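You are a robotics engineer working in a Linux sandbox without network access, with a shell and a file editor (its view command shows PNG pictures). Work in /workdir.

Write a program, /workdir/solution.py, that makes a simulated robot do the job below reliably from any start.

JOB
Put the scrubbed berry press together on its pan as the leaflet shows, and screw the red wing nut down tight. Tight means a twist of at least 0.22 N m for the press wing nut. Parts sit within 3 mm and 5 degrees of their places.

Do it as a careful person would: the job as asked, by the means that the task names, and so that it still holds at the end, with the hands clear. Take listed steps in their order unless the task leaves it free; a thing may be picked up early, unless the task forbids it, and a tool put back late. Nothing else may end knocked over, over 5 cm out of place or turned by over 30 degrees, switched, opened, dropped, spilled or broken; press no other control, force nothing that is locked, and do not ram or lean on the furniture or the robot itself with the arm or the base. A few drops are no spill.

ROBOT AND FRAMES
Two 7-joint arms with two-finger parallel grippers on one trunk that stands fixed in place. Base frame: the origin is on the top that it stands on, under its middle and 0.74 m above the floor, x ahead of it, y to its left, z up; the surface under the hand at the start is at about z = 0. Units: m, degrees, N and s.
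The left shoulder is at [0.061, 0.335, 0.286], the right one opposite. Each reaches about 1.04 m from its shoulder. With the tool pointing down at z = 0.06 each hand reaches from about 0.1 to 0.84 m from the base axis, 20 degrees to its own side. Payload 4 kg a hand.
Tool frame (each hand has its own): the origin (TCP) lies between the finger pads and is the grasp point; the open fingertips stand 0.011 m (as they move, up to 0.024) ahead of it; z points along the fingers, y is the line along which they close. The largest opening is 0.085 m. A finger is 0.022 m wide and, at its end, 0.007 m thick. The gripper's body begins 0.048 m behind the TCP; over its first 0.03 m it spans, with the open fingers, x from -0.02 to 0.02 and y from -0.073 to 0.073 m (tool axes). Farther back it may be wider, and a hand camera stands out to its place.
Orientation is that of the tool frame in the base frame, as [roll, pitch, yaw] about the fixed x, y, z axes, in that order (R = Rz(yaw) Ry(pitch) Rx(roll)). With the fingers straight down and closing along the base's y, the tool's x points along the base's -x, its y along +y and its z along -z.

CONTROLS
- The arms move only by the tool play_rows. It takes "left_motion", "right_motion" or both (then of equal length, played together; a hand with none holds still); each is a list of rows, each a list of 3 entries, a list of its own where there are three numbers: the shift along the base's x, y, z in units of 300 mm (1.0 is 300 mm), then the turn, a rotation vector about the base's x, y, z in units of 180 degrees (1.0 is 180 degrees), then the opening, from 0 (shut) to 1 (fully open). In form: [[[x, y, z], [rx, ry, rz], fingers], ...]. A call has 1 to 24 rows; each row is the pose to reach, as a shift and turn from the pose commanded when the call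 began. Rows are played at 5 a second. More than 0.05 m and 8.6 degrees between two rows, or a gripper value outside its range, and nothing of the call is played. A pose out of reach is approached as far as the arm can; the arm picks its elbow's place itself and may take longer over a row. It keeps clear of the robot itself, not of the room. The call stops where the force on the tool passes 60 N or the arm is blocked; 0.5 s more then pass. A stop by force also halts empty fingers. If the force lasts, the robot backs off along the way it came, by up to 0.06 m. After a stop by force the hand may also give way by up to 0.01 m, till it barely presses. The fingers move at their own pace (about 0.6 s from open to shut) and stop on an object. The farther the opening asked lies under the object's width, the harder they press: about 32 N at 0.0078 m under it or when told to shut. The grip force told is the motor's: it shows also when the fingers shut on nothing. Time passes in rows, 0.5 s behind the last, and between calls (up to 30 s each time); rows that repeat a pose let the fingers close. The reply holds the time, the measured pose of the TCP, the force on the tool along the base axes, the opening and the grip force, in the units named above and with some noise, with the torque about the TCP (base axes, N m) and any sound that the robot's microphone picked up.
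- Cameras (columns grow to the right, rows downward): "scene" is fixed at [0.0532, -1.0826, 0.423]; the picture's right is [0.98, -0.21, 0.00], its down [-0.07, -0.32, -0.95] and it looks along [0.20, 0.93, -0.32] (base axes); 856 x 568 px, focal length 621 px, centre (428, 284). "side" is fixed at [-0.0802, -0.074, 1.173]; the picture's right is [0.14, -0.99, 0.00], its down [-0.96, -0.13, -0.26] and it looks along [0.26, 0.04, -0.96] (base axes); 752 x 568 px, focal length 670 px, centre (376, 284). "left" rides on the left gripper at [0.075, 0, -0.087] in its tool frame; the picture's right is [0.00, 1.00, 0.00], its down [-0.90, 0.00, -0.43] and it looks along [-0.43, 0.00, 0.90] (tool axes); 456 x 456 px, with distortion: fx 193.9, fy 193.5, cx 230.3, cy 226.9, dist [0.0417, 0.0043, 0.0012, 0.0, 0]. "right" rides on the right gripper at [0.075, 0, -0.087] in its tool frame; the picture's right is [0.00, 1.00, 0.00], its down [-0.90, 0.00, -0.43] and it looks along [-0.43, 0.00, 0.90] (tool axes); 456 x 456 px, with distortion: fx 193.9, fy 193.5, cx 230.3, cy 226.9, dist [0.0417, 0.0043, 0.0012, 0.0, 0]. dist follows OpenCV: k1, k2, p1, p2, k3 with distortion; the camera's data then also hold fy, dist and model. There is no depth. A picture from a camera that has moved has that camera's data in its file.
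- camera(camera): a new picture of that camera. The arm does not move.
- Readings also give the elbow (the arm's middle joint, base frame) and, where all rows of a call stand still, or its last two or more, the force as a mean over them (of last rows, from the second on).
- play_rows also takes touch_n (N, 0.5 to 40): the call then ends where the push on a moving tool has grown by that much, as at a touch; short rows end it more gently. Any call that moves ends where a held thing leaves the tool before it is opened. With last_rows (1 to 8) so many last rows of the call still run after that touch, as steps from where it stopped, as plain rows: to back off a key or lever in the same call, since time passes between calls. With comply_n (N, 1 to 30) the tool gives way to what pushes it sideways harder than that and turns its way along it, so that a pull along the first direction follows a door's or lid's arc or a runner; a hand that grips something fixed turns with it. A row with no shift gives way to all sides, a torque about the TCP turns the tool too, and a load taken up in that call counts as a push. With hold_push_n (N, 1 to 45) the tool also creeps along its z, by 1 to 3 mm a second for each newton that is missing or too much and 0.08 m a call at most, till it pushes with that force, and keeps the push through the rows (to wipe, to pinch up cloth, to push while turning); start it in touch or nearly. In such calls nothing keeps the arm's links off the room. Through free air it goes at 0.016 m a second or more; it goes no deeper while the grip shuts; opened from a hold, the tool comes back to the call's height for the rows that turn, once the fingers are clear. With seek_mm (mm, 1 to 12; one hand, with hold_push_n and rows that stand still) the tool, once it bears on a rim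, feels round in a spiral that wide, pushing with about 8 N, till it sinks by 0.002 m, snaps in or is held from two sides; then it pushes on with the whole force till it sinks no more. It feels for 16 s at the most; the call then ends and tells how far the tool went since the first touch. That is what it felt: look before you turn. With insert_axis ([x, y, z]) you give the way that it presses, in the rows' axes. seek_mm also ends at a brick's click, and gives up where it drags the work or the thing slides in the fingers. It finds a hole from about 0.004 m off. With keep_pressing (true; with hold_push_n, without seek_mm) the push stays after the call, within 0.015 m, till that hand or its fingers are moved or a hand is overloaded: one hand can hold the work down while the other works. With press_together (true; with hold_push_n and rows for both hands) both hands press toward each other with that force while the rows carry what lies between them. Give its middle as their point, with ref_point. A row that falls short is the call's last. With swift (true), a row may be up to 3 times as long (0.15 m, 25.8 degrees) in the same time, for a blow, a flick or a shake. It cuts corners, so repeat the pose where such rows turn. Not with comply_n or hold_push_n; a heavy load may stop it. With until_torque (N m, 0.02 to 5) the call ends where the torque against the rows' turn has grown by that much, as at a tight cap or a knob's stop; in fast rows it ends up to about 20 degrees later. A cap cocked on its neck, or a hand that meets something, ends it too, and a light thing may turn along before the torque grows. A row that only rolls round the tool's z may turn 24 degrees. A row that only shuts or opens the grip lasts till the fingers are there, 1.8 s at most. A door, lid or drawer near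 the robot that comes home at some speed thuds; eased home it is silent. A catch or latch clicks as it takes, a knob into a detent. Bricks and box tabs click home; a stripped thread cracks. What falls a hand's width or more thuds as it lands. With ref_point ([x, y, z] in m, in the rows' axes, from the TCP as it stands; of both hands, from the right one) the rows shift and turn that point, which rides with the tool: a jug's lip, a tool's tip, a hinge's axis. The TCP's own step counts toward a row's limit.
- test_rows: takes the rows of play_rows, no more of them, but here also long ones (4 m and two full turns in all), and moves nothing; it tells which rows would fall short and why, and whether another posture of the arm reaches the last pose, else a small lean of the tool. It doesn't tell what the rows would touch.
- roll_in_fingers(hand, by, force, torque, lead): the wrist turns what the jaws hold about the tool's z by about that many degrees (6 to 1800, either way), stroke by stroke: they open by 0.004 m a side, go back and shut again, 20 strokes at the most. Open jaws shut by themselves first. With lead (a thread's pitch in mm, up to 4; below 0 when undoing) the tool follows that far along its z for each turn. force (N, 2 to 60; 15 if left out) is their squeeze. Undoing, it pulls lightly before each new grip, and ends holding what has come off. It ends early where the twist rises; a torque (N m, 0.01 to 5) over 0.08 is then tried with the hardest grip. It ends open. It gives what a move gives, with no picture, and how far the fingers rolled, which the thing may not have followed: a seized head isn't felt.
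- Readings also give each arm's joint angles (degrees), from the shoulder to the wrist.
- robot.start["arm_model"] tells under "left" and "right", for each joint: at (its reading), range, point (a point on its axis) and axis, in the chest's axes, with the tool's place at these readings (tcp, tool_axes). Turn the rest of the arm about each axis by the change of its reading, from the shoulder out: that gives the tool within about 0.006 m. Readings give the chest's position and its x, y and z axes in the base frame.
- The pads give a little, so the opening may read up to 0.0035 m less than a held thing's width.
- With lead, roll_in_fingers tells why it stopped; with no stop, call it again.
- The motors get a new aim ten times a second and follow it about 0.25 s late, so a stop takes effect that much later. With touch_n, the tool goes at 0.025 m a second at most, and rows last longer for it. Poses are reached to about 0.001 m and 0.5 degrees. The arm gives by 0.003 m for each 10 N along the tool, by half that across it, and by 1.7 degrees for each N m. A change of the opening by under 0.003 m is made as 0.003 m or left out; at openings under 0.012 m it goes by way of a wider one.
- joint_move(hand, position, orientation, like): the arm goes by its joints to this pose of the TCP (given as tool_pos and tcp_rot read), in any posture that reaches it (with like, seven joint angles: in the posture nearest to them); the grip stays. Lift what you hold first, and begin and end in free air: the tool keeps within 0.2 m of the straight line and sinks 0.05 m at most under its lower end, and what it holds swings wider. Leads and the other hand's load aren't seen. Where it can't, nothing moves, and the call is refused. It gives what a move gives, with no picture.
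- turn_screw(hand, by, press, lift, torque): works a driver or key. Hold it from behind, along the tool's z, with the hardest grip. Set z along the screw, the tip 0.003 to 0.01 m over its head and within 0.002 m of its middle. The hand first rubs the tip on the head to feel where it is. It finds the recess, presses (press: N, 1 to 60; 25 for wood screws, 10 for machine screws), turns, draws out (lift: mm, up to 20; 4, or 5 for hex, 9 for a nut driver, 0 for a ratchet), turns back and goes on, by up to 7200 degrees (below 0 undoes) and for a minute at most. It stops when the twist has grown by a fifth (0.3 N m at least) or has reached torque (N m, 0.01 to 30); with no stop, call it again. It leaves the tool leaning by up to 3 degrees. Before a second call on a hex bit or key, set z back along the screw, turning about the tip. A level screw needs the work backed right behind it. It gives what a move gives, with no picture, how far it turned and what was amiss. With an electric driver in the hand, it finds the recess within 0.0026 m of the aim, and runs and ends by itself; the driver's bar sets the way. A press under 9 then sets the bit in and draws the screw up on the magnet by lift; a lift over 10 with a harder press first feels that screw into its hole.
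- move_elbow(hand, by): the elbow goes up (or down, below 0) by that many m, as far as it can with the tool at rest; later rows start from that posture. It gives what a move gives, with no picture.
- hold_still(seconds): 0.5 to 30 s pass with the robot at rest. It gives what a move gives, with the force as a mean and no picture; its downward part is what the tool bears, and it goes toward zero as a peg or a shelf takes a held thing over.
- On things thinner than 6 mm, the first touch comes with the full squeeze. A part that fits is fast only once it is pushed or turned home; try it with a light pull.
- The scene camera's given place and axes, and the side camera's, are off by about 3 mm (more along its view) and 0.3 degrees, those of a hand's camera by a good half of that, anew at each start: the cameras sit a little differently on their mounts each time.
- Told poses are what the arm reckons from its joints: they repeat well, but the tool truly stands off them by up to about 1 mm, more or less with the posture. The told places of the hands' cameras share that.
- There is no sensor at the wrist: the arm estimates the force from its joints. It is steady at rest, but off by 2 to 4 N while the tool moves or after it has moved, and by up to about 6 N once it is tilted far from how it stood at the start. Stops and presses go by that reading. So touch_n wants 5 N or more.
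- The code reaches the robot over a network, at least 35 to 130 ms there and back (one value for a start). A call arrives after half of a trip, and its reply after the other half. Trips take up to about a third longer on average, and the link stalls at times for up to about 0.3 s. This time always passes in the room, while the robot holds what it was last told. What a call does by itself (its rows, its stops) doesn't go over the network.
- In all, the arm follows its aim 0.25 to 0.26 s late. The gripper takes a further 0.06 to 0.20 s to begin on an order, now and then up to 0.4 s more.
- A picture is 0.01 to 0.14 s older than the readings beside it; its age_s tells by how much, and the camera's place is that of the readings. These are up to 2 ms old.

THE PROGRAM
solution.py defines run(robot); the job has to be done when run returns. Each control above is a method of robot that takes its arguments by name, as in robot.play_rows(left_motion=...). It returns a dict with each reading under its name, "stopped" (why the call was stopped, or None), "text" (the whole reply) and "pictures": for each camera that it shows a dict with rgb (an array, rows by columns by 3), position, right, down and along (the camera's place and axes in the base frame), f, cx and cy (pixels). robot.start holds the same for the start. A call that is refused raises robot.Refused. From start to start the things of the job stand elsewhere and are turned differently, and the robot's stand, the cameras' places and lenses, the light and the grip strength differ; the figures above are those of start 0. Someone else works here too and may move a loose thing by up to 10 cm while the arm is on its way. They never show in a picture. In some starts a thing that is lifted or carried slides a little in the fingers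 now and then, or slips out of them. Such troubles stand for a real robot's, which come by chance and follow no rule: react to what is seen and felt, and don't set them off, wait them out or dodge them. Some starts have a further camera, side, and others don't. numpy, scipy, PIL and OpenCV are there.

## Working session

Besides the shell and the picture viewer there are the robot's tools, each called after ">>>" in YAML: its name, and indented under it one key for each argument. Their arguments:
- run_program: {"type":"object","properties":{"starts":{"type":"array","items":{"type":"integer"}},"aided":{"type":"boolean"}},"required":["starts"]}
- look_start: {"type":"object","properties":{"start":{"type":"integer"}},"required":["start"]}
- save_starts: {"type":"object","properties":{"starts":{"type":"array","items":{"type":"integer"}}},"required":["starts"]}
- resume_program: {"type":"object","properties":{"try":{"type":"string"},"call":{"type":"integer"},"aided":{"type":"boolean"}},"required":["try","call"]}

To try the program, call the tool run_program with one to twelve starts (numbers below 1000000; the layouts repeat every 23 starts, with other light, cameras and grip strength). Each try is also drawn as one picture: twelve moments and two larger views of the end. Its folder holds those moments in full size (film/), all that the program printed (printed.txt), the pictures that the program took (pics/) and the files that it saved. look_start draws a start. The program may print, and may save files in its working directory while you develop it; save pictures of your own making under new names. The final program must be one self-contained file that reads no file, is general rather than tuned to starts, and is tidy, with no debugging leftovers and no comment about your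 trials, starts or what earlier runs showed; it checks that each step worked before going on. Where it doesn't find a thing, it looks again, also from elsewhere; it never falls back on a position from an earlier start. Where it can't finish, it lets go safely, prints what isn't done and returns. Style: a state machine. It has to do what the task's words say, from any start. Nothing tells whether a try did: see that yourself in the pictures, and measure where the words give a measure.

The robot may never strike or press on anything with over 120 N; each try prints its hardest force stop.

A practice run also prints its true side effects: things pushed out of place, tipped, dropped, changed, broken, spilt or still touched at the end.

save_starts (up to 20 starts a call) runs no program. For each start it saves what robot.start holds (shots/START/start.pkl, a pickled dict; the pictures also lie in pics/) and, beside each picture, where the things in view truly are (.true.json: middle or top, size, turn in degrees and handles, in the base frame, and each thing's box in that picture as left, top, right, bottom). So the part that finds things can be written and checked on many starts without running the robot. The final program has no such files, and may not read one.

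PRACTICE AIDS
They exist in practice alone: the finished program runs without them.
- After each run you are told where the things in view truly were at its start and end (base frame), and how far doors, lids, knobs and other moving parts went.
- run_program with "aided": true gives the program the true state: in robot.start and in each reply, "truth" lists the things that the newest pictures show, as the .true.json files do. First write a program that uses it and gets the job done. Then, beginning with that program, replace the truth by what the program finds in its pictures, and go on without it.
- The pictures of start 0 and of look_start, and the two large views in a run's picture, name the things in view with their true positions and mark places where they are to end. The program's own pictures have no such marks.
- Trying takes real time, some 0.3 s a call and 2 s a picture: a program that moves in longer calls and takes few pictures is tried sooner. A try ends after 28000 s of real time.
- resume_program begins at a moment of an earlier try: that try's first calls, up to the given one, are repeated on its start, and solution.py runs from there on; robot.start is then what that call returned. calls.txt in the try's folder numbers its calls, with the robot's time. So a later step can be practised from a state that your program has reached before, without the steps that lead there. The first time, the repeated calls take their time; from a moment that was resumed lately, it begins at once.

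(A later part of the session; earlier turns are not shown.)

```bash
cd /workdir; cat src/j_job.py
```

```text
# ---------------------------------------------------------------- the job

OPEN_HAND = hand_spheres(FULL_OPENING)
PARKED = np.radians([0, -30, 0, 55, 0, 55])
RELEASE_PLAY = 0.008
SEATED_WITHIN = 0.0035
PROBES = 0.001 * np.array([(0, 0, 0), (2, 0, 0), (-2, 0, 0), (0, 1.5, 0), (0, -1.5, 0), (4, 0, 0), (-4, 0, 0),
                           (6, 0, 0), (-6, 0, 0)])
SNUG_TORQUE = 0.2
TIGHT_TORQUE = 0.4
MOST_STROKES = 45
SETBACKS_PER_SEAT = 14
LOOK_HEIGHT = 0.135


@dataclass(eq=False)
class Part(Body):
    kind: Kind = None
    seat: Seat = None

    @property
    def leaning(self):
        return not self.upright and not laid_down(self.kind, self)

    def spheres(self, frame):
        """The part as spheres in a frame that has this pose in the part's own."""
        points = self.shape.points[::len(self.shape.points) // 90 + 1]
        return np.pad(apply(inverse(frame), points), ((0, 0), (0, 1)), constant_values=0.001)


@dataclass(eq=False)
class Task:
    """One trip of a part to a seat.

    While the part is carried, hold is the tool's pose in the part's frame, and slid how far it has sunk in the grip.
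    foot is where the part's origin is thought to be, and searched lists where it was looked for in vain.
    For the nut, strokes counts the turns of the wrist, and torque is what the last of them ran up against.
    """
    part: Part
    seat: Seat
    arm: Arm
    grip: Grip
    way: Way
    foot: np.ndarray
    hold: np.ndarray = None
    slid: float = 0.0
    searched: list = field(default_factory=list)
    setbacks: int = 0
    strokes: int = 0
    torque: float = 0.0

    @property
    def rise(self):
        """How far the hand is above the end of its way."""
        return self.arm.height - self.way.end[2, 3]

    @property
    def gripped(self):
        return abs(self.arm.opening - self.grip.width) < min(0.004, self.grip.width / 2)


class Job:
    """The state machine. Each state is a method that returns the next state, or raises a Setback."""

    def __init__(self, robot):
        self.readings = Readings(robot)
        self.arms = [Arm(self.readings, hand) for hand in ("left", "right")]
        self.views = [arm.first_view for arm in self.arms]
        self.world = self.rack = self.task = self.active = None
        self.parts, self.pans, self.mishaps = [], {}, Counter()
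        self.setbacks = 0

    def run(self):
        for view in self.views:
            learn_cast(view)
        state = self.locate_pan
        while state != self.finish and self.setbacks < SETBACKS_PER_SEAT:
            try:
                state = state()
            except Setback as setback:
                print(f"Setback in {state.__name__}: {setback}")
                self.setbacks += 1
                if self.task:
                    state = self.recover
        self.finish()

    @property
    def open_seats(self):
        return [seat for seat in SEATS if not any(part.seat is seat for part in self.parts)]

    # ------------------------------------------------------------ getting about

    def travel(self, arm, posture, carried=OPEN_HAND):
        if self.active not in (None, arm):
            self.park(self.active)
        self.active = arm
        for via in self.world.route(arm, posture, carried):
            arm.swing(via)

    def park(self, arm):
        self.travel(arm, np.append(PARKED, np.clip(arm.posture[6], -2, 2)))
        self.world.resting[arm], self.active = arm.body(), None

    def retreat(self):
        """Takes the hand up into free air, as far as the arm goes: along its way if it is on that, else straight up."""
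        arm, way, rise = self.active or self.task.arm, self.task.way, self.task.rise
        offset = arm.pose[:3, 3] - way.at(rise)[:3, 3]
        with suppress(OutOfReach):
            if length(offset) < 0.02:
                arm.aim = arm.pose
                arm.go(*[shift(*(offset + pose[:3, 3] - arm.pose[:3, 3])) @ arm.pose for pose in way.between(rise, 1)],
                       stride=0.015)
            arm.rise_to(HOVER - 0.001)

    def look_from(self, arms, eye, azimuths=range(0, 360, 30), tilts=(10, 25)):
        """A view from the point eye by the first of the arms that gets there, in a list; else an empty list."""
        for arm in arms:
            goals = np.array([aimed(azimuth, tilt) for azimuth in azimuths for tilt in tilts])
            goals[:, :3, 3] = eye - goals[:, :3, :3] @ arm.lens.mount[:3, 3]
            posture = self.world.best_posture(arm, goals, OPEN_HAND)
            if posture is not None:
                self.travel(arm, posture)
                if arm.opening < FULL_OPENING - 0.01:
                    arm.set_opening(FULL_OPENING)
                return [arm.look()]
        return []

    def look_about(self, arms, point, radius, height):
        """Views from up to four sides of the point, from other ones after each setback."""
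        eyes = [apply(turn("z", 35 * self.setbacks + azimuth), (radius, 0, height)) for azimuth in range(0, 360, 90)]
        return [view for eye in eyes for view in self.look_from(arms, point * [1, 1, 0] + eye, tilts=[10])]

    def look_over_side(self, arm):
        """Views of the arm's half of the bench, from other places after each setback."""
        centre = self.world.pan.pose[:3, 3] + apply(turn("z", 140 * self.setbacks), (0.04 * bool(self.setbacks), 0, 0))
        return [view for x, y in ((-0.15, 0.2), (0.1, 0.2), (0.13, 0.42), (-0.07, 0.45))
                for view in self.look_from([arm], centre + [x, arm.side * y, 0.42])]

    # ------------------------------------------------------------ planning

    def way_to_seat(self, arm, seat, grip, hold, start):
        turns = STRAINER.turns if seat.any_turn else seat.kind.turns
        ways = [Way(end) for end in self.world.pan.pose @ seat.pose @ turns @ hold]
        return self.world.best_way(arm, ways, [(hand_spheres(grip.width + RELEASE_PLAY), 0, ())], start)

    def way_to_part(self, arm, part, grip, courses):
        """The best way for the open hand to the part, and back with it.

        The part may touch what it touches now, and a stave may slide along what it stands at or leans on.
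        """
        ends = part.pose @ part.kind.turns @ grip.pose
        if part.pose[2, 2] > 0.6 and part.pose[2, 3] > 0.003:
            courses = STRAIGHT, SLANTED + [0.104, 0]
        free = self.world.gaps(part.spheres(inverse(part.pose))[:, None], arm, [part]) > 0.003
        height = ends[:, 2, 3].max()
        loads = [(hand_spheres(grip.width + grip.play), 0, ()), (OPEN_HAND, max(height + 0.059, LOOK_HEIGHT), ())]
        if not part.upright:
            loads.append((hand_spheres(grip.width), 0, [part]))
        ways = [Way(end, course, skew=True) for end in ends for course in courses]
        if free.any():
            slack = 0.007 if part.leaning or part in self.racked() else 0.001 * min(self.setbacks, 5)
            loads.append((part.spheres(grip.pose)[free] - [0, 0, 0, slack], height + 0.007, [part]))
        return self.world.best_way(arm, ways, loads, arm.posture)

    def picks(self, parts, grips, courses):
        """The ways to grip one of the parts, each as (cost, part, arm, grip, way)."""
        found = []
        for part, (rank, grip), arm in itertools.product(parts, enumerate(grips), self.arms):
            way = self.way_to_part(arm, part, grip, courses)
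            if way:
                habit = 0.2 * min(rank, 6) + 0.3 * (arm is not self.active) + 0.4 * self.mishaps[part, arm, grip]
                found.append((way.cost + habit, part, arm, grip, way))
        return found

    def free_spots(self, part):
        """The roomiest and nearest points of the bare bench, some on either side of the pan."""
        centre, spots = self.world.pan.pose[:3, 3], []
        points = grid((0.38, centre[1]), (0.2, 0.44), 0.04).reshape(-1, 3)
        room = np.min([body.distance(points + 0.03 * UP) for body in self.world.occluders(part)], 0) - part.shape.radius
        merits = np.minimum(room, 0.1) - 0.05 * length(points - part.middle) - 0.05 * length(points - centre)
        for best in np.argsort(-merits):
            if room[best] > 0.02 and all(length(points[best] - spot) > 0.1 for spot in spots):
                spots.append(points[best])
        sides = [spot[1] > centre[1] for spot in spots]
        return [spot for rank, spot in enumerate(spots) if rank < 4 or sides[:rank].count(sides[rank]) < 2]

    def standing_room(self, part):
        """Seats to stand the part on for a while: for a stave the free slots of the rack."""
        to_pan = inverse(self.world.pan.pose)
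        if part.kind is NUT and not part.upright:
            return [Seat(NUT, to_pan @ shift(*spot) @ turn("z", angle) @ ON_ITS_RIM, 0.0, short=0.002)
                    for spot in self.free_spots(part) for angle in range(0, 360, 45)]
        if part.kind is not STAVE:
            return [Seat(part.kind, to_pan @ shift(*spot), 0.0, True, 0.005) for spot in self.free_spots(part)]
        others = self.world.occluders(part, self.rack)
        return [Seat(STAVE, to_pan @ self.rack.pose @ slot, slot[2, 3] + SLOT_DEPTH, slot=slot) for slot in SLOTS
                if overlap(Body(STAVE.shape, self.rack.pose @ slot), others) < -0.003]

    def lying_room(self, part):
        """Seats to lay a toppled part on, from which an arm can pick it up with a grip that also stands it up."""
        if part.upright:
            return []

        def reaches(arm, grip, seat):
            return self.way_to_seat(arm, seat, grip, grip.pose, arm.posture)

        kind, to_pan, stands = part.kind, inverse(self.world.pan.pose), self.standing_room(part)
        able = [(arm, grip) for arm in self.arms for grip in kind.spare_grips + kind.grips
                if any(reaches(arm, grip, seat) for seat in stands)]
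        seats = [Seat(kind, to_pan @ shift(*spot) @ turn("z", angle) @ lying, lying[2, 3], short=0.01)
                 for spot in self.free_spots(part) for angle in range(0, 360, 60) for lying in kind.lying]
        return [seat for seat in seats if any(reaches(arm, grip, seat) for arm, grip in able)]

    def best_task(self, picks, seats):
        """The best of the picks that also leads to one of the seats that there are for its part, or None."""
        best_cost, best, seats = np.inf, None, cache(seats)
        for cost, part, arm, grip, way in sorted(picks, key=first):
            for seat in seats(part) if cost + 0.4 < best_cost else ():
                onward = self.way_to_seat(arm, seat, grip, grip.pose, way.top)
                if onward and cost + onward.cost < best_cost:
                    best_cost, best = cost + onward.cost, Task(part, seat, arm, grip, way, part.pose[:3, 3])
        return best

    def task_for(self, parts, seat):
        """A trip of one of the parts to the seat, or else to where it can be gripped anew; or None."""
        kind, courses = seat.kind, (STRAIGHT, SLANTED, FLAT)
        task = self.best_task(self.picks(parts, kind.grips, courses[:2]), lambda part: [seat])
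        if task:
            return task
        picks = self.picks(parts, kind.spare_grips + kind.grips, courses)
        return (self.best_task(picks, self.standing_room)
                or self.best_task(picks + self.picks(parts, kind.lying_grips, courses), self.lying_room))

    def clearing_task(self, wanted, seat):
        """A trip that takes away a neighbour which keeps the hands from the wanted part, or None."""
        world, things = self.world, self.world.things
        neighbours = sorted((part for part in self.parts if not part.seat and part.kind not in (seat.kind, STAVE)),
                            key=lambda part: length(part.middle - wanted.middle))
        for count, neighbour in enumerate(neighbours[:4], 1):
            world.things = [thing for thing in things if thing not in neighbours[:count]]
            freed = self.task_for([wanted], seat)
            world.things = things
            if freed:
                picks = self.picks([neighbour], neighbour.kind.grips + neighbour.kind.spare_grips, (STRAIGHT, SLANTED))
                return self.best_task(picks, lambda part: [
                    spot for spot in self.standing_room(part)
                    if length((world.pan.pose @ spot.pose)[:3, 3] - wanted.middle) > 0.22])
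        return None

    # ------------------------------------------------------------ looking

    def racked(self):
        """For each slot of the rack the stave that stands in it, or None."""
        staves = [part for part in self.parts
                  if part.kind is STAVE and part.pose[2, 2] > 0.98 and part in self.world.things]
        return [next((stave for stave in staves if length(stave.pose[:3, 3] - slot[:3, 3]) < 0.005), None)
                for slot in self.rack.pose @ SLOTS]

    def sight_rack(self, views, within=0.0, held=()):
        """Corrects the rack's place by the views, and with it the staves in it. It may have been pushed by within."""
        racked = self.racked()
        others = [*self.world.occluders(self.rack, *racked), *held]
        rack = Body(rack_shape([stave and inverse(self.rack.pose) @ stave.pose for stave in racked]), self.rack.pose)
        rack = relocated(rack, views, others, turning=1)
        if within:
            rack = pushed(rack, views, others, within)
        moved, self.rack.pose = rack.pose @ inverse(self.rack.pose), rack.pose
        for stave in filter(None, racked):
            stave.pose = moved @ stave.pose
        for stave, slot in zip(racked, self.rack.pose @ SLOTS):
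            if stave:
                stave.pose = leaned(stave, slot, views, self.world.occluders(stave))

    def sight(self, part, views):
        """Corrects the part's place by the views; tells whether the last of them shows it there.

        A stave has little outline against the others, so it is placed by the rack that it stands in.
        """
        others, sure = self.world.occluders(part), part.kind.sure
        if part.kind is STRAINER and not part.upright:
            wall, _ = sieve_wall(views[:1], part.middle, others)
            return wall is not None and length((wall - apply(part.pose, SIEVE_MIDDLE))[:2]) < 0.008
        if part in self.racked():
            self.sight_rack(views)
            found, sure = part, sure / 2
        elif part.leaning:
            found = refined(part, views, (0.001,) * 3 + (1,) * 3, others)
        else:
            found = relocated(part, views, others, turning=3 * bool(part.kind.period or not part.upright))
        seen = support(found, views[-1:], others)[0] > sure
        if seen:
            part.pose = found.pose
        return seen

    def sight_pushed(self, views):
        """Corrects the places of standing parts that the views show a short way off: a falling part may push them."""
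        for part in self.parts:
            near, others = nearest_views(part.middle, views), self.world.occluders(part)
            loose = part in self.world.things and not part.seat and part.upright and part.kind not in (STAVE, STRAINER)
< truncated lines 302-410 >
...earched) % 3 == 0:
            return task.searched[0]
        views = views + [view for arm in arms for view in self.look_over_side(arm)]
        query = task.part.kind, views, *self.world.bench, self.world.occluders()
        places = [body.middle for body in candidates(*query, 1)]
        places += [cell for _, cell in itertools.islice(patches(*query, lying=task.part.kind is STRAINER), 6)]
        return next((place for place in places if length(place - task.searched).min() > 0.03), task.part.pose[:3, 3])

    def fallen_strainer(self, arms, views):
        """The strainer if a near look shows it on its side where the views have something like it, else None."""
        others = self.world.occluders()
        _, spot = next(patches(STRAINER, views, self.task.foot, 0.16, others, lying=True), (0, self.task.foot))
        near = self.look_about(arms, spot, 0.03, 0.18)
        return lying_strainer(near, spot, others) if near else None

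    def search(self):
        """Looks for a part that may not be where it was thought to be: first nearby, then all over the bench."""
        task, part, kind, world = self.task, self.task.part, self.task.part.kind, self.world
        if part in world.things:
            world.things.remove(part)
        arms, others = sorted(self.arms, key=lambda arm: arm is not task.arm), world.occluders()
        views = self.look_about(arms, task.foot, 0.1, 0.35)
        self.sight_pushed(views)
        if len(views) > 1 and kind is STAVE:
            self.sight_rack(views, 0.1)
        found, in_slots = candidates(kind, views, task.foot, 0.16, others, 1), []
        if len(views) > 1:
            found.append(relocated(Body(part.shape, part.pose), views, others, 3 * bool(kind.period), 0.006))
        if kind is NUT:
            found += candidates(kind, views, task.foot, 0.16, others, 1, lying=True)
        if kind is HOOP:
            home = Body(part.shape, world.pan.pose @ task.seat.pose)
            found += [home, *cocked(home, views, others)]
        if len(views) > 1 and kind is STAVE:
            empty = [slot for stave, slot in zip(self.racked(), self.rack.pose @ SLOTS) if not stave]
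            found += toppled(kind, views, task.foot, others)
            found += [body for slot in empty if length((slot[:3, 3] - task.foot)[:2]) < 0.03
                      for body in wedged(slot, views, others)]
            in_slots = [refined(Body(part.shape, slot @ lean), views, (0.0005, 0.0005, 0, 0.5, 0.5, 0.5), others, (2,))
                        for slot in empty for lean in LEANS]
        fallen = kind is STRAINER and self.fallen_strainer(arms, views)
        body = fallen or likeliest(kind, found, views, others, in_slots)
        if len(views) > 1 and kind not in (STAVE, STRAINER):
            body = likeliest(kind, perched(kind, views, task.foot, others), views, others, [body] if body else [])
        if not body:
            task.foot = self.other_place(arms, views)
            raise Setback(f"the {kind.name} was not found")
        part.pose = body.pose
        world.things.append(part)
        if kind is STAVE:
            self.sight_rack(views)
        if task.seat in SEATS[:-1] and self.is_seated(part, task.seat, views):
            part.seat, self.setbacks = task.seat, 0
        return self.choose

    # ------------------------------------------------------------ the states that move a part

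    def choose(self):
        """Plans the trip that fills the next seat, or else one that prepares for it.

        A part that leans goes first, since it may lean on the others.
        """
        if not self.open_seats:
            return self.finish
        seat = self.open_seats[0]
        loose = [part for part in self.parts if part.kind is seat.kind and not part.seat]
        leaning = [part for part in loose if part.leaning and part not in self.racked()]
        task = self.task_for(leaning, seat) or self.task_for(loose, seat) or self.clearing_task(loose[0], seat)
        if not task:
            part, arm = loose[self.setbacks % len(loose)], self.active or self.arms[0]
            self.task = Task(part, seat, arm, seat.kind.grips[0], Way(arm.pose), part.pose[:3, 3])
            raise Setback(f"no grip on the {seat.kind.name}")
        self.task = task
        if task.seat is not seat:
            self.setbacks += 1
            self.mishaps[task.part, task.arm, task.grip] += 1
        return self.approach

    def approach(self):
        """Brings the open fingers about the part, looking at it on the way."""
        part, arm, way = self.task.part, self.task.arm, self.task.way
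        self.travel(arm, way.top)
        hold, rise, views = inverse(part.pose) @ way.end, max(0.06, LOOK_HEIGHT - way.end[2, 3]), []
        arm.grip = FULL_OPENING
        arm.go(*way.between(1, rise), pause=1)
        for lower in (0.045, 0.0, 0.0):
            views.append(arm.look())
            if not self.sight(part, views):
                raise Setback(f"the {part.kind.name} is not where it was")
            if part.kind is HOOP and len(views) == 1:
                part.pose = turned_to_lugs(part, views, self.world.occluders(part))
            if length(difference(part.pose @ hold, way.end)[3:]) > 20:
                self.retreat()
                self.setbacks += 1
                return self.choose
            way.end, arm.grip = part.pose @ hold, self.task.grip.width + self.task.grip.play
            if rise > lower and arm.feel(way.at(rise), *way.between(rise, lower)):
                raise Setback(f"the hand met something on its way to the {part.kind.name}")
            rise = lower
        if length(way.end[:3, 3] - arm.pose[:3, 3]) > 0.001:
            arm.aim = arm.pose
            arm.go(way.end, pause=1)
        return self.grasp

    def grasp(self):
        """Grips the part and lifts it. The pads square it up, save for shifts along them and a turn between them."""
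        task, arm = self.task, self.task.arm
        arm.set_opening(0)
        if not task.gripped:
            raise Setback(f"the {task.part.kind.name} is not between the fingers")
        error = difference(inverse(task.way.end) @ arm.pose, np.eye(4)) * [1, 0, 1, 0, 1, 0]
        task.hold = inverse(task.part.pose) @ task.way.end @ nudged(np.eye(4), error)
        self.world.things.remove(task.part)
        arm.go(*task.way.between(0, 0.04), stride=0.01)
        arm.go(*task.way.between(0.04, 1))
        return self.carry

    def carry(self):
        """Brings the held part to just over its guide and lines it up."""
        task, arm, seat = self.task, self.task.arm, self.task.seat
        way = self.way_to_seat(arm, seat, task.grip, task.hold, arm.posture)
        if not way:
            raise Setback(f"no way to the seat of the {seat.kind.name}")
        task.way = way
        self.travel(arm, way.top, np.vstack([hand_spheres(task.grip.width), task.part.spheres(task.hold)]))
        turned = heading((inverse(self.world.pan.pose @ seat.pose) @ way.end @ inverse(task.hold))[:2, 0])
        entry = seat.entry - seat.pose[2, 3]
        arm.go(way.at(entry + 0.04), pause=1)
        for rise in (entry + 0.018, entry + 0.008):
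            way.end = self.measure() @ turn("z", turned) @ task.hold
            arm.settle(way.at(rise), inverse(task.hold)[:3, 3])
        return self.insert

    def insert(self):
        """Lowers the part until it rests on its seat. Where it catches on a rim, it is tried a little to the side."""
        task, arm, way = self.task, self.task.arm, self.task.way
        place, entry = way.end @ inverse(task.hold), task.seat.entry - task.seat.pose[2, 3]
        for probe in apply(turn("z", heading(way.end[:2, 1]) + 90), PROBES):
            if probe.any():
                way.end = shift(*probe) @ place @ task.hold
                arm.rise_to(way.end[2, 3] + entry + 0.005)
                arm.settle(way.at(entry + 0.005), inverse(task.hold)[:3, 3])
            arm.sink_to(way.end[2, 3] + entry - 0.006, stride=0.0015)
            if task.rise < entry - 0.004:
                arm.sink_to(way.end[2, 3] - task.slid - 0.004)
            if task.rise > task.seat.short + SEATED_WITHIN:
                self.measure()
                way.end = shift(*probe) @ place @ task.hold
            if task.rise <= task.seat.short + SEATED_WITHIN:
                task.part.pose, task.hold = way.end @ inverse(task.hold), None
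                task.foot = task.part.pose[:3, 3]
                self.world.things.append(task.part)
                return self.screw if task.seat is SEATS[-1] else self.release
        raise Setback(f"the {task.part.kind.name} did not go home")

    def release(self):
        task, arm = self.task, self.task.arm
        arm.set_opening(task.grip.width + RELEASE_PLAY)
        arm.go(Way(arm.aim, skew=True).at(0.04), stride=0.01)
        arm.grip = min(task.grip.width + 0.03, FULL_OPENING)
        arm.go(shift(z=0.03) @ arm.aim, pause=1)
        return self.check

    def check(self):
        """Makes sure from a picture that the part has stayed where it was put."""
        task = self.task
        views = [task.arm.look()]
        seen = self.sight(task.part, views)
        task.arm.go(task.way.at(1))
        if task.seat not in SEATS:
            return self.choose if seen and not task.part.leaning else self.search
        if not seen or not self.is_seated(task.part, task.seat, views):
            raise Setback(f"the {task.part.kind.name} is not seen in its place")
        task.part.seat, self.setbacks = task.seat, 0
        return self.choose

    # ------------------------------------------------------------ the states that screw the nut down

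    def screw(self):
        """Turns the nut by its hub for as far as the wrist can roll, or till it runs snug."""
        task, arm = self.task, self.task.arm
        task.strokes, task.torque = task.strokes + 1, 0.0
        if task.strokes > MOST_STROKES:
            raise Setback("the wing nut does not go down")
        stroke = max(arm.wrist_turn + 140, 0)
        if arm.twist(task.part.pose, -stroke, 4, hold_push_n=4, until_torque=SNUG_TORQUE):
            task.torque = SNUG_TORQUE
        return self.inspect_nut

    def tighten(self):
        """The hub would slip between the pads, so the fingers stay just clear of it and drive the wings."""
        task, arm = self.task, self.task.arm
        task.torque = 0.0
        if arm.twist(task.part.pose, -70, 1, until_torque=TIGHT_TORQUE + 0.05) and abs(arm.torque[2]) > TIGHT_TORQUE:
            task.torque = abs(arm.torque[2])
        return self.inspect_nut

    def inspect_nut(self):
        """Lifts the hand off the nut and looks how that stands. A torque counts only once the nut is down."""
        task, arm, nut = self.task, self.task.arm, self.task.part
        arm.set_opening(task.grip.width + task.grip.play)
        arm.rise_to(task.way.end[2, 3] + 0.042)
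        views, others, bottom = [arm.look()], self.world.occluders(nut), task.seat.pose[2, 3]
        poses = [shift(*nut.pose[:2, 3], bottom + 0.006) @ turn("z", angle) for angle in range(0, NUT.period, 5)]
        found = best_placement(nut.shape, poses, (0, 0.008), 0.002, views, others, turn("x", 90)[:3, :3])
        found = refined(found, views, (0, 0, 0.003, 0, 0, 3), others)
        if support(found, views, others)[0] < NUT.sure:
            arm.twist(nut.pose, -30 * np.sign(arm.wrist_turn), 7)
            raise Setback("the wing nut is not seen on the spindle")
        nut.pose = found.pose
        if nut.pose[2, 3] > bottom + SEATED_WITHIN:
            task.torque = 0.0
        if task.torque < TIGHT_TORQUE:
            return self.regrip
        nut.seat = task.seat
        arm.rise_to(HOVER)
        return self.choose

    def regrip(self):
        """Rolls the wrist back and brings the fingers about the nut's hub again."""
        task, arm, nut = self.task, self.task.arm, self.task.part
        back = 70 - arm.wrist_turn
        back += wrapped(heading(nut.pose[:2, 0]) - heading(arm.pose[:2, 0]) - back, NUT.period)
        arm.twist(nut.pose, back, 7)
        goal = min(nut.pose @ NUT.turns @ NUT.grips[0].pose, key=lambda pose: length(difference(pose, arm.pose)[3:]))
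        if arm.feel(shift(z=0.025) @ goal, goal):
            raise Setback("the hand met something on its way to the wing nut")
        arm.set_opening(task.grip.width + 0.004 if task.torque else 0)
        return self.tighten if task.torque else self.screw

    # ------------------------------------------------------------ the states for trouble, and the last ones

    def holds_part(self):
        return bool(self.task) and self.task.hold is not None and self.task.gripped

    def recover(self):
        """Takes the hand up into free air, and goes on from what it still holds."""
        task, arm = self.task, self.task.arm
        if task.strokes:
            return self.inspect_nut
        task.setbacks += 1
        self.mishaps[task.part, arm, task.grip] += 1
        if self.holds_part():
            self.retreat()
            return self.put_aside if task.setbacks > 1 else self.carry
        if task.hold is not None:
            task.foot = (arm.pose @ inverse(task.hold))[:3, 3]
            task.part.pose, task.hold = task.way.end @ inverse(task.hold), None
        if arm.grip == 0:
            arm.set_opening(task.grip.width + RELEASE_PLAY)
        self.retreat()
        return self.choose if task.part.seat else self.search

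    def put_aside(self):
        """Sends the held part to a free place instead of its seat."""
        task = self.task
        for seats in (self.standing_room(task.part), self.lying_room(task.part)):
            ways = [(self.way_to_seat(task.arm, seat, task.grip, task.hold, task.arm.posture), seat)
                    for seat in seats if not np.allclose(seat.pose, task.seat.pose)]
            ways = [(way.cost, seat) for way, seat in ways if way]
            if ways:
                task.seat = min(ways, key=first)[1]
                break
        return self.carry

    def finish(self):
        """Sets down what the hand may still hold, clears the hand away and tells how things stand."""
        with suppress(Setback):
            if self.holds_part():
                self.retreat()
                self.put_aside()
                self.carry()
        with suppress(Setback):
            if self.holds_part():
                self.task.arm.sink_to(0.02)
            if self.active:
                self.active.set_opening(self.active.opening + RELEASE_PLAY)
                self.active.rise_to(HOVER)
                self.park(self.active)
        left = Counter(seat.kind.name for seat in self.open_seats)
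        if left:
            print("Not done. Not in place: " + ", ".join(f"{count} x {name}" for name, count in left.items()) + ".")
        else:
            print(f"The press is put together. Its wing nut is down and took {self.task.torque:.2f} N m.")


def run(robot):
    Job(robot).run()
```

```bash
cd /workdir; sed -n 298,415p src/j_job.py
```

```text
        """Corrects the places of standing parts that the views show a short way off: a falling part may push them."""
        for part in self.parts:
            near, others = nearest_views(part.middle, views), self.world.occluders(part)
            loose = part in self.world.things and not part.seat and part.upright and part.kind not in (STAVE, STRAINER)
            if loose and len(near) > 1 and support(part, near, others)[0] < part.kind.sure - 0.1:
                found = relocated(part, near, others, turning=3 * bool(part.kind.period), within=0.03)
                if support(found, near, others)[0] > part.kind.sure + 0.1:
                    part.pose = found.pose

    def pan_in(self, views, *held):
        """The pan as these views show it, which share their errors with all else that is measured in them."""
        spread = 0.0005, 0.0005, 0.0003, 0, 0, 0.1
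        return refined(self.pans[self.active], views, spread, (*self.world.things, *held), reaches=(2.5, 2))

    def measure(self):
        """Takes the held part's place in the hand from a picture; gives its seat's pose as that picture shows it.

        A part that was picked up toppled may also sit turned between the pads.
        """
        task = self.task
        view = task.arm.look()
        held = Body(task.part.shape, view.tool @ inverse(task.hold))
        drop = slide(held, view, task.slid)
        held.pose, task.slid = shift(z=-drop) @ held.pose, task.slid + drop
        if task.part.pose[2, 2] < 0.98:
            held = swung(held, view)
        if task.part.kind is HOOP:
            held = sagged(held, view, apply(view.tool, (0, 0, fingertip(task.grip.width) - 0.005)))
        task.hold = inverse(held.pose) @ view.tool
        if task.seat.slot is None:
            return self.pan_in([view], held).pose @ task.seat.pose
        self.sight_rack([view], 0.02, [held])
        return self.rack.pose @ task.seat.slot

    def is_seated(self, part, seat, views):
        """Whether the part has the seat's pose, with a margin for what a picture can't tell."""
        others = self.world.occluders(part)
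        if part.kind is HOOP and likeliest(HOOP, [part, *cocked(part, views, others)], views, others) is not part:
            return False
        if part.kind is STAVE and support(Body(STAVE_ENDS, part.pose), views, others)[0] < 0.18:
            return False
        errors = difference(part.pose @ part.kind.turns, self.pan_in(views).pose @ seat.pose)
        turned = length(errors[:, 3:5] if seat.any_turn or not part.kind.period else errors[:, 3:]).min()
        return length(errors[0, :3]) < 0.0022 and turned < 4

    # ------------------------------------------------------------ the states that find things

    def locate_pan(self):
        """Finds the pan, from where the hands are or else from higher up."""
        if self.setbacks:
            for arm in self.arms:
                roll = 60 * np.sign(arm.posture[6])
                arm.go(shift(z=min(0.05, 0.5 - arm.height)) @ arm.aim @ turn("z", roll))
                self.views.append(arm.look())
        pan = find_pan(self.views)
        if not pan:
            raise Setback("the pan was not found")
        self.world, self.views, self.setbacks = World(self.arms, pan), [], 0
        return self.survey

    def survey(self):
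        """Measures the pan with each hand's camera, and takes pictures of the whole bench."""
        world, pan_views = self.world, []
        centre = world.pan.pose[:3, 3]
        self.park(self.arms[1])
        for arm in self.arms:
            outward, near = heading(centre - arm.kinematics.shoulder) + 13 * self.setbacks * (-1) ** self.setbacks, []
            for swing, tilt, height in ((-110, 0, 0.33), (-40, 15, 0.4), (40, 0, 0.33), (110, 15, 0.4)):
                azimuth = outward + swing * arm.side
                eye = centre + apply(turn("z", azimuth), (0 if tilt else 0.06, 0, height))
                near += self.look_from([arm], eye, azimuth + np.array([-10, 0, 10]), [tilt])
            if len(near) < 3:
                raise Setback("the pan could not be seen from enough sides")
            self.pans[arm] = calibrate(arm.lens, world.pan, near)
            pan_views += near
            self.views += near + self.look_over_side(arm)
        turned = turn_to_outlet(self.pans[arm], pan_views)
        if turned is None:
            raise Setback("the pan's outlet was not found")
        self.pans = {arm: Body(PAN, pan.pose @ turned) for arm, pan in self.pans.items()}
        world.pan, self.setbacks = self.pans[arm], 0
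        return self.take_stock

    def take_stock(self):
        """Finds the leaflet, the rack and the loose parts in the pictures, after a setback in more of them."""
        world = self.world
        for arm in self.arms[::-1] if self.setbacks else ():
            self.views += self.look_over_side(arm)
        world.things, parts = [], []
        leaflet = find_leaflet(self.views, world.pan)
        if leaflet:
            world.furniture[-1] = leaflet
        elif self.setbacks < 2:
            raise Setback("the leaflet was not found")
        for kind in (FULL_RACK, PRESS_PLATE, NUT, COLLAR, SPACER, HOOP, DRAIN_PLATE, STRAINER):
            count = max(1, sum(seat.kind is kind for seat in SEATS))
            found = candidates(kind, self.views, *world.bench, world.occluders(), count)
            if len(found) < count:
                raise Setback(f"the {kind.name} was not found")
            if kind is FULL_RACK:
                self.rack = Body(RACK, found[0].pose)
                parts += [Part(STAVE.shape, self.rack.pose @ slot, STAVE) for slot in SLOTS]
            else:
                parts += [Part(kind.shape, body.pose, kind) for body in found]
            world.things = [self.rack] + parts
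        self.parts, self.views, self.setbacks = parts, [], 0
        return self.choose

    def other_place(self, arms, views):
        """Where to look for the lost part next: in turns where the whole bench looks most like it, and where it was."""
        task = self.task
        task.searched.append(task.foot)
        if len(task.searched) % 3 == 0:
            return task.searched[0]
        views = views + [view for arm in arms for view in self.look_over_side(arm)]
        query = task.part.kind, views, *self.world.bench, self.world.occluders()
        places = [body.middle for body in candidates(*query, 1)]
        places += [cell for _, cell in itertools.islice(patches(*query, lying=task.part.kind is STRAINER), 6)]
```

```bash
cd /workdir; cat src/f_find.py
```

```text
# ---------------------------------------------------------------- finding things

def grid(centre, half, spacing, z=0.0):
    """Points of a level square or oblong about centre."""
    steps = [np.arange(-count, count + 1) * spacing for count in np.round(np.broadcast_to(half, 2) / spacing)]
    return np.stack(np.meshgrid(centre[0] + steps[0], centre[1] + steps[1], [z], indexing="ij"), axis=-1)[:, :, 0]


def placement(body, offsets, line_maps, others=(), samples=100):
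    """The body shifted by that of the offsets which best fits the line maps (one for each view), and its score."""
    total, count = np.zeros(len(offsets)), np.full(len(offsets), 0.3 * samples)
    for view, lines in line_maps.items():
        edges = body.visible_edges(view, others, masked=False)
        edges = edges[::len(edges) // samples + 1]
        points = apply(body.pose, edges[:, :3])
        x, y = view.outline(points, edges[:, 3:] @ body.pose[:3, :3].T)[1].T
        pixels = view.project(points + offsets[:, None])
        found, clear = lookup(lines, pixels), lookup(view.clear, pixels)
        total += ((found[..., 0] * (x * x - y * y) + found[..., 1] * 2 * x * y) * clear).sum(axis=1)
        count += clear.sum(axis=1)
    scores = total / count
    return scores.max(), Body(body.shape, shift(*offsets[scores.argmax()]) @ body.pose)


def best_placement(shape, poses, half, spacing, views, others=(), axes=np.eye(3)):
    """The body that fits the pictures best, of those at the poses or up to half off them along the first two axes."""
    offsets = grid((0, 0), half, spacing).reshape(-1, 3) @ axes.T
    line_maps = {view: blurred(view.lines, max(1.0, 0.5 * spacing * view.focal[0] / length(view.eye - poses[0][:3, 3])))
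                 for view in views}
    return max((placement(Body(shape, pose), offsets, line_maps, others) for pose in poses), key=first)[1]


def relocated(body, views, others, turning=3.0, within=0.003):
    """The body where the views show it, if that is within a short way of its pose. It may turn about the upright."""
    body = best_placement(body.shape, [body.pose], within, 0.001, views, others)
    return refined(body, views, (0.002, 0.002, 0, 0, 0, turning), others, reaches=(3, 2))


def pushed(body, views, others, within):
    """The body, or else the same up to within off and turned, if the views show it there and not where it was."""
    before = support(body, views, others)[0]
    if before > 0.55:
        return body
    poses = [body.pose @ turn("z", angle) for angle in range(-21, 22, 3)]
    found = relocated(best_placement(body.shape, poses, within, 0.004, views, others), views, others)
    return found if support(found, views, others)[0] > max(before + 0.15, 0.4) else body


def leaned(stave, slot, views, others):
    """The pose of the stave in its slot. It is taken to lean as before, unless the views clearly show otherwise."""
    poses = (slot @ STAVE.turns[:, None] @ LEANS).reshape(-1, 4, 4)
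    poses = sorted(poses, key=lambda pose: np.abs(pose - stave.pose).sum())
    before = support(Body(stave.shape, poses[0]), views, others)[0]
    if before > 0.5:
        return poses[0]
    score, pose = max(((support(Body(stave.shape, pose), views, others)[0], pose) for pose in poses[1:3]), key=first)
    return pose if score > max(before + 0.15, 0.4) else poses[0]


def nearest_views(point, views, count=6):
    return sorted((view for view in views if view.sees(point)), key=lambda view: length(view.eye - point))[:count]


def learn_cast(view):
    """Takes the colour of the bare table, which fills most of the view, as neutral."""
    points = grid((0.28, view.eye[1]), (0.26, 0.4), 0.01).reshape(-1, 3)
    view.lens.cast = view.lens.cast + np.median(view.hues(points[view.sees(points)]), axis=0)


def find_pan(views):
    """The pan with its outlet on any of the ring's flats, or None."""
    points = grid((0.35, 0.0), (0.4, 0.7), 0.005, 0.06)
    votes = sum(view.sees(points) * np.where(view.hues(points)[..., 0] < -0.12, 1.0, -1.0) for view in views)
    disc = length(grid((0, 0), 0.14, 0.005))
    kernel = np.select([disc < 0.11, (disc > 0.125) & (disc < 0.14)], [1.0, -1.0])
    match = cv2.filter2D(np.sign(votes), -1, kernel, borderType=cv2.BORDER_CONSTANT)
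    x, y, _ = points[np.unravel_index(match.argmax(), match.shape)]
    pan = best_placement(PAN, [shift(x, y) @ turn("z", angle) for angle in range(160, 205, 5)], 0.033, 0.003, views)
    pan = refined(pan, views, (0.005, 0.005, 0, 0, 0, 4))
    score, count = support(pan, views)
    return pan if score > 0.3 and count > 150 else None


def sighted_pan(pan, view, others=()):
    """The pan where this one view shows it, which shares the errors of the hand that took the view."""
    pan = best_placement(PAN, [pan.pose], 0.007, 0.001, [view], others)
    return refined(pan, [view], (0.002, 0.002, 0.002, 0, 0, 0.5), others, reaches=(2.5, 2, 2))


def calibrate(lens, pan, views):
    """Learns where the camera truly sits from views of the pan from several sides; gives the pan."""
    slopes = np.vstack([np.hstack([np.eye(3, 2), -view.tool[:3, :3]]) for view in views])
    offsets = np.concatenate([sighted_pan(pan, view).middle - pan.middle for view in views])
    found = np.linalg.solve(slopes.T @ slopes + np.diag([0, 0, 0.02, 0.02, 0.02]), slopes.T @ offsets)
    pan, lens.mount = Body(PAN, shift(*found[:2]) @ pan.pose), shift(*found[2:]) @ lens.mount
    for reaches in ((3, 2, 2), (1.5, 1.5)):
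        def moved(values, start=pan.pose):
            return nudged(start, [values[0], values[1], 0, 0, 0, values[2]])

        def place(values, view):
            return view.camera @ inverse(nudged(np.eye(4), values[3:])) @ inverse(view.camera) @ moved(values)

        found = fit_edges([(view, pan.visible_edges(view)) for view in views], place,
                          (0.002, 0.002, 3, 0.002, 0.002, 0.002, 0.05, 0.05, 0.1), reaches)
        pan, lens.mount = Body(PAN, moved(found)), lens.mount @ nudged(np.eye(4), found[3:])
    return pan


def turn_to_outlet(pan, views):
    """The turn that makes the pan's x axis point to the hole in its floor, or None. Stains have less contrast."""
    patch = grid((OUTLET, 0), 0.008, 0.002, FLOOR).reshape(-1, 3)
    greys = np.array([[lookup(view.image, view.project(apply(pan.pose @ turned, patch))).mean(axis=1) for view in views]
                      for turned in POCKET_TURNS])
    contrasts = np.median(greys.std(axis=2) / (greys.mean(axis=2) + 1), axis=1)
    return POCKET_TURNS[contrasts.argmax()] if contrasts.max() > 1.5 * np.sort(contrasts)[-2] else None


def find_leaflet(views, pan):
    """The leaflet on its stand behind the pan, or None."""
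    centre = pan.pose[:3, 3] + [0.22, 0, 0]
    views = nearest_views(centre, views, 8)
    poses = [shift(*centre) @ turn("z", angle) for angle in range(-15, 16, 3)]
    leaflet = best_placement(LEAFLET, poses, (0.12, 0.36), 0.01, views)
    leaflet = refined(leaflet, views, (0.01, 0.01, 0, 0, 0, 3), reaches=(6, 4, 3))
    return leaflet if support(leaflet, views)[0] > 0.5 else None


def tinted(kind, view, points):
    return length(view.hues(points) - kind.hue) < 0.06 + 0.2 * length(np.array(kind.hue))


def likeness(kind, views, cells, others, glinting):
    """In what share of the views each cell looks like the kind. Metal is as grey as the bench, but not blank."""
    votes, count = np.zeros(cells.shape[:2]), np.full(cells.shape[:2], 0.3)
    for view in views:
        pixels = view.project(cells)
        weight = lookup(view.free_of(others), pixels) * np.clip(unit(view.eye - cells)[..., 2] * 2 - 0.8, 0, 1)
        alike = tinted(kind, view, cells)
        if kind.hue == METAL:
            alike = alike * lookup(view.glints if glinting else view.busy, pixels)
        votes += weight * alike
        count += weight
    return votes / count


def patches(kind, views, centre, half, others, lying=False):
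    """Places on the bench about centre that look like the kind, each after its merit; the best first.

    A standing strainer is best known by the glint on its top.
    """
    spacing, glinting = 0.004, kind is STRAINER and not lying
    cells = grid(centre, half, spacing, 0.034 if glinting else min(kind.shape.middle[2], 0.02))
    radius = kind.shape.radius if lying else length(kind.shape.points[:, :2]).max()
    inside = length(grid((0, 0), 1.5 * radius + 0.008, spacing)) < radius
    kernel = inside / inside.sum() - 0.5 * ~inside / (~inside).sum()
    match = cv2.filter2D(likeness(kind, views, cells, others, glinting), -1, kernel, borderType=cv2.BORDER_CONSTANT)
    while match.max() > 0.03:
        cell = cells[np.unravel_index(match.argmax(), match.shape)]
        yield match.max(), cell
        match[length(cells - cell) < 1.3 * radius + 0.01] = 0


def tinted_share(kind, body, views, others):
    points = body.middle + 0.7 * (body.points - body.middle)
    shown = np.array([lookup(view.free_of(others), view.project(points)) for view in views])
    return (shown * [tinted(kind, view, points) for view in views]).sum() / (shown.sum() + 1)


def overlap(body, others):
    """How deep the body lies in any of the others."""
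    return -min(other.distance(body.points, 0.01).min() for other in others)


def turned_to_lugs(hoop, views, others):
    """The pose of the hoop that has its lugs on the right two of its eight flats."""
    lugs = Shape(*hoop.shape.solids, edges=[edge for lug in LUGS for edge in lug.rims if edge[:, 2].max() > 0.022])
    return max((hoop.pose @ turn("z", angle) for angle in range(0, HOOP.period, 45)),
               key=lambda pose: support(Body(lugs, pose), views, others)[0])


def candidates(kind, views, centre, half, others, count, lying=False):
    """Up to count bodies of the kind that stand, or lie, on the bench about centre; the likeliest first."""
    rest, period, found = kind.lying[0] if lying else np.eye(4), 360 if lying else kind.period, []
    within = 0.012 + length(kind.shape.points[:, :2]).max() / 5
    for merit, cell in itertools.islice(patches(kind, views, centre, half, others), count + 3):
        near = nearest_views(cell, views)
        poses = [shift(*cell[:2]) @ turn("z", angle) @ rest for angle in range(0, period or 1, 9)]
        body = best_placement(kind.shape, poses, within, 0.003, near, others)
        body = refined(body, near, (0.004, 0.004, 0, 0, 0, 5 * bool(kind.period)), others)
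        if kind is HOOP:
            body.pose = turned_to_lugs(body, near, others)
        if overlap(body, others) < 0.007 and tinted_share(kind, body, near, others) > 0.3:
            score, points = support(body, near, others)
            found.append((score * points / (points + 60) + 0.6 * merit, body))
    return [body for score, body in sorted(found, key=first, reverse=True) if score > kind.sure + 0.15][:count]


def sieve_wall(views, centre, others):
    """The middle of the holed wall that a lying strainer near centre turns upward, and the heading of its axis.

    The holes fill a band that is longer about the axis than along it. Without enough holes, both are None.
    """
    cells = grid(centre, 0.04, 0.001, 0.024)
    holes = np.mean([lookup(view.holes * view.free_of(others), view.project(cells)) for view in views], axis=0)
    density = blurred(holes, 5)
    if density.max() < 0.06:
        return None, None
    middle = cells[np.unravel_index(density.argmax(), density.shape)]
    band = length(cells - middle) < 0.015
    return middle, heading(np.linalg.eigh(np.cov(cells[band][:, :2].T, aweights=holes[band]))[1][:, 0])


def lying_strainer(views, centre, others):
    """The strainer if near views show it on its side about centre, else None. Its edges alone would mislead."""
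    middle, axis = sieve_wall(views, centre, others)
    if middle is None:
        return None
    rest = shift(*-apply(ON_ITS_SIDE, SIEVE_MIDDLE)[:2]) @ ON_ITS_SIDE
    poses = [shift(*middle[:2]) @ turn("z", axis + flip + angle) @ rest
             for flip in (0, 180) for angle in range(-21, 22, 3)]
    return best_placement(STRAINER.shape, poses, 0.001, 0.001, views, others)


def unexplained_lines(view, others):
    """The view's line map without the edges of the known bodies."""
    mask = np.ones(view.clear.shape, np.float32)
    for body in others:
        for pixel in view.project(apply(body.pose, body.visible_edges(view, others)[:, :3])).round().astype(int):
            cv2.circle(mask, pixel.tolist(), 2, 0, -1)
    return blurred(view.lines * mask[..., None], 1.5)


def laid_down(kind, body):
    """The body laid exactly on the bench if it lies about so, else None."""
    for lying in kind.lying:
        laid = Body(body.shape, shift(*body.middle[:2]) @ turn("z", heading(body.pose[:2, 2])) @ lying)
        if laid.distance(body.points).max() < 0.0045:
            return laid
    return None


def wedged(slot, views, others):
    """The likeliest ways for a stave to stand askew in the slot, tilted toward one of its edges."""
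    offsets = 0.002 * np.array(list(itertools.product(range(-8, 9), (-1, 0, 1), range(15)))) @ slot[:3, :3].T
    line_maps = {view: unexplained_lines(view, others) for view in views}
    found = [placement(Body(STAVE.shape, slot @ lean @ turn("y", angle)), offsets, line_maps, others, samples=60)
             for lean in LEANS for angle in range(-48, 49, 3)]
    return [refined(body, views, (0.002,) * 3 + (3,) * 3, others, reaches=(3, 2))
            for _, body in sorted(found, key=first, reverse=True)[:3]]


def toppled(kind, views, foot, others):
    """Bodies of the kind that lie or lean near where its foot came down, each with its foot toward that point."""
    shape, spacing = kind.shape, 0.005
    cells = np.stack([grid(foot, 0.15, spacing, z) for z in np.arange(spacing, 0.17, spacing)], axis=2)
    tints = np.array([tinted(kind, view, cells) for view in views])
    alike = (tints & [view.sees(cells) for view in views]).sum(axis=0)
    unlike = (~tints & [lookup(view.free_of(others), view.project(cells)) > 0.99 for view in views]).sum(axis=0)
    room = (alike >= 2) & (unlike <= (alike > 2)) & (np.min([body.distance(cells, 0.01) for body in others], 0) > 0)
    middles, padded = np.argwhere(room[..., :24]), np.pad(room, 10)
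    line_maps = {view: unexplained_lines(view, others) for view in views}
    core, found = np.array([(x, 0, z) for x in (-0.01, 0.01) for z in (-0.038, 0, 0.038)]), []
    for tilt, roll in itertools.product((2, *range(10, 91, 10)), np.arange(0, 180, 22.5)):
        for yaw in np.arange(0, 360 if tilt < 90 else 180, 10 / np.sin(np.radians(tilt))):
            attitude = turn("z", yaw) @ turn("y", tilt) @ turn("z", roll)
            steps = np.round(apply(attitude, core) / spacing).astype(int) + 10
            places = cells[tuple(middles[padded[tuple((middles[:, None] + steps).T)].all(axis=0)].T)]
            if len(places):
                centre = places.mean(axis=0)
                body = Body(shape, shift(*centre) @ attitude @ shift(*-shape.middle))
                found.append(placement(body, places - centre, line_maps, samples=30))
    for _, body in sorted(found, key=first, reverse=True)[:12]:
        body = refined(body, views, (0.004,) * 3 + (10,) * 3, others, reaches=(4, 3, 3, 2))
        if length(apply(body.pose, 2 * shape.middle) - foot * [1, 1, 0]) < length(body.pose[:3, 3] - foot * [1, 1, 0]):
            body.pose = body.pose @ shift(*2 * shape.middle) @ turn("x", 180)
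        sunk = max(-body.points[:, 2].min(), 0)
        body.pose = shift(z=sunk) @ body.pose
        body = laid_down(kind, body) or body
        if sunk < 0.005 and all(other.distance(apply(body.pose, core + shape.middle)).min() > 0 for other in others):
            yield body


def perched(kind, views, foot, others):
    """Bodies of the kind that have come down on something near the point foot, and rest there level or askew."""
    line_maps = {view: unexplained_lines(view, others) for view in views}

    def best(poses, layers, count):
        found = [placement(Body(kind.shape, pose), offsets.reshape(-1, 3), line_maps, samples=50)
                 for pose in poses for offsets in layers]
        return [body for _, body in sorted(found, key=first, reverse=True)[:count]]

    poses = [shift(*foot[:2]) @ turn("z", angle) for angle in range(0, 45 if kind is HOOP else kind.period or 1, 12)]
    level, = best(poses, [grid((0, 0), 0.16, 0.005, z) for z in np.arange(0, 0.17, 0.01)], 1)
    if kind is HOOP:
        level.pose = turned_to_lugs(level, views, others)
    poses = [swivelled(level.pose, level.middle, apply(turn("z", azimuth), (tilt, 0, 0)))
             for tilt in range(0, 51, 10) for azimuth in range(0, 360 if tilt else 1, 30)]
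    for body in best(poses, [0.003 * np.array(list(itertools.product(range(-4, 5), repeat=3)))], 4):
        body = refined(body, views, (0.003,) * 3 + (5, 5, 5 * bool(kind.period)), others)
        if body.points[:, 2].min() > -0.004 and overlap(body, others) < 0.005:
            yield body


def likeliest(kind, bodies, views, others, favoured=()):
    """That of the bodies which the views bear out best, or None if they bear out none. The favoured need less."""
    scores = [(score * count / (count + 20) + 0.1 * (body in favoured), body)
              for body in (*bodies, *favoured) for score, count in [support(body, views, others)]]
    score, body = max(scores, key=first, default=(0, None))
    return body if score > (0.5 if kind is STAVE else kind.sure) else None


def swung(body, view):
    """The held body as the view shows it: it may have swung a little between the pads."""
    return refined(body, [view], (0.001, 0, 0.001, 0, 1.5, 0), reaches=(3, 2), axes=view.tool[:3, :3])


def sagged(hoop, view, pivot):
    """The held hoop as the view shows it: if the pads have no more than the end of its lug, its far side sags."""
    axis, slides = unit(np.cross(UP, hoop.middle - pivot)), np.arange(-0.016, 0.017, 0.001)[:, None]
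    poses, line_maps = [swivelled(hoop.pose, pivot, angle * axis) for angle in range(-4, 13)], {view: view.lines}
    _, found = max((placement(Body(hoop.shape, pose), slides * pose[:3, 2], line_maps) for pose in poses), key=first)
    found = refined(found, [view], (0.0005, 0.0005, 0.002, 1, 1, 0.5), reaches=(3, 2))
    askew = angle_between(found.pose[:3, 2], hoop.pose[:3, 2]) > 2
    return found if askew and support(found, [view])[0] > support(hoop, [view])[0] + 0.03 else hoop


def cocked(hoop, views, others):
    """The ways in which a hoop that seems to sit on the staves could be caught on their tops, fitted to the views."""
    poses = [swivelled(np.eye(4), apply(turned, (-0.06, 0, 0.017)), -8 * turned[:3, 1]) for turned in POCKET_TURNS]
    return [refined(Body(hoop.shape, hoop.pose @ pose), views, (0.002, 0.002, 0.001, 1, 1, 1), others)
            for pose in poses + [shift(z=0.017)]]


def slide(body, view, so_far):
    """How much farther the view shows the held body to have slid down between the pads than was thought so far."""
    edges = body.visible_edges(view)
    points = apply(body.pose, edges[:, :3])
    pixels, normals = view.outline(points, edges[:, 3:] @ body.pose[:3, :3].T)
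    telling = np.minimum(((view.project(points - 0.001 * UP) - pixels) * normals).sum(axis=1) ** 2, 0.25)
    drops = np.arange(-0.001, 0.025, 0.0005) - so_far
    pixels = view.project(points - drops[:, None, None] * UP)
    weights = telling * lookup(view.clear, pixels)
    scores = (view.agreement(pixels, normals) * weights).sum(axis=1) / (weights.sum(axis=1) + 0.3)
    return drops[(scores - 0.12 * np.minimum(np.abs(drops) / 0.003, 1)).argmax()]
```

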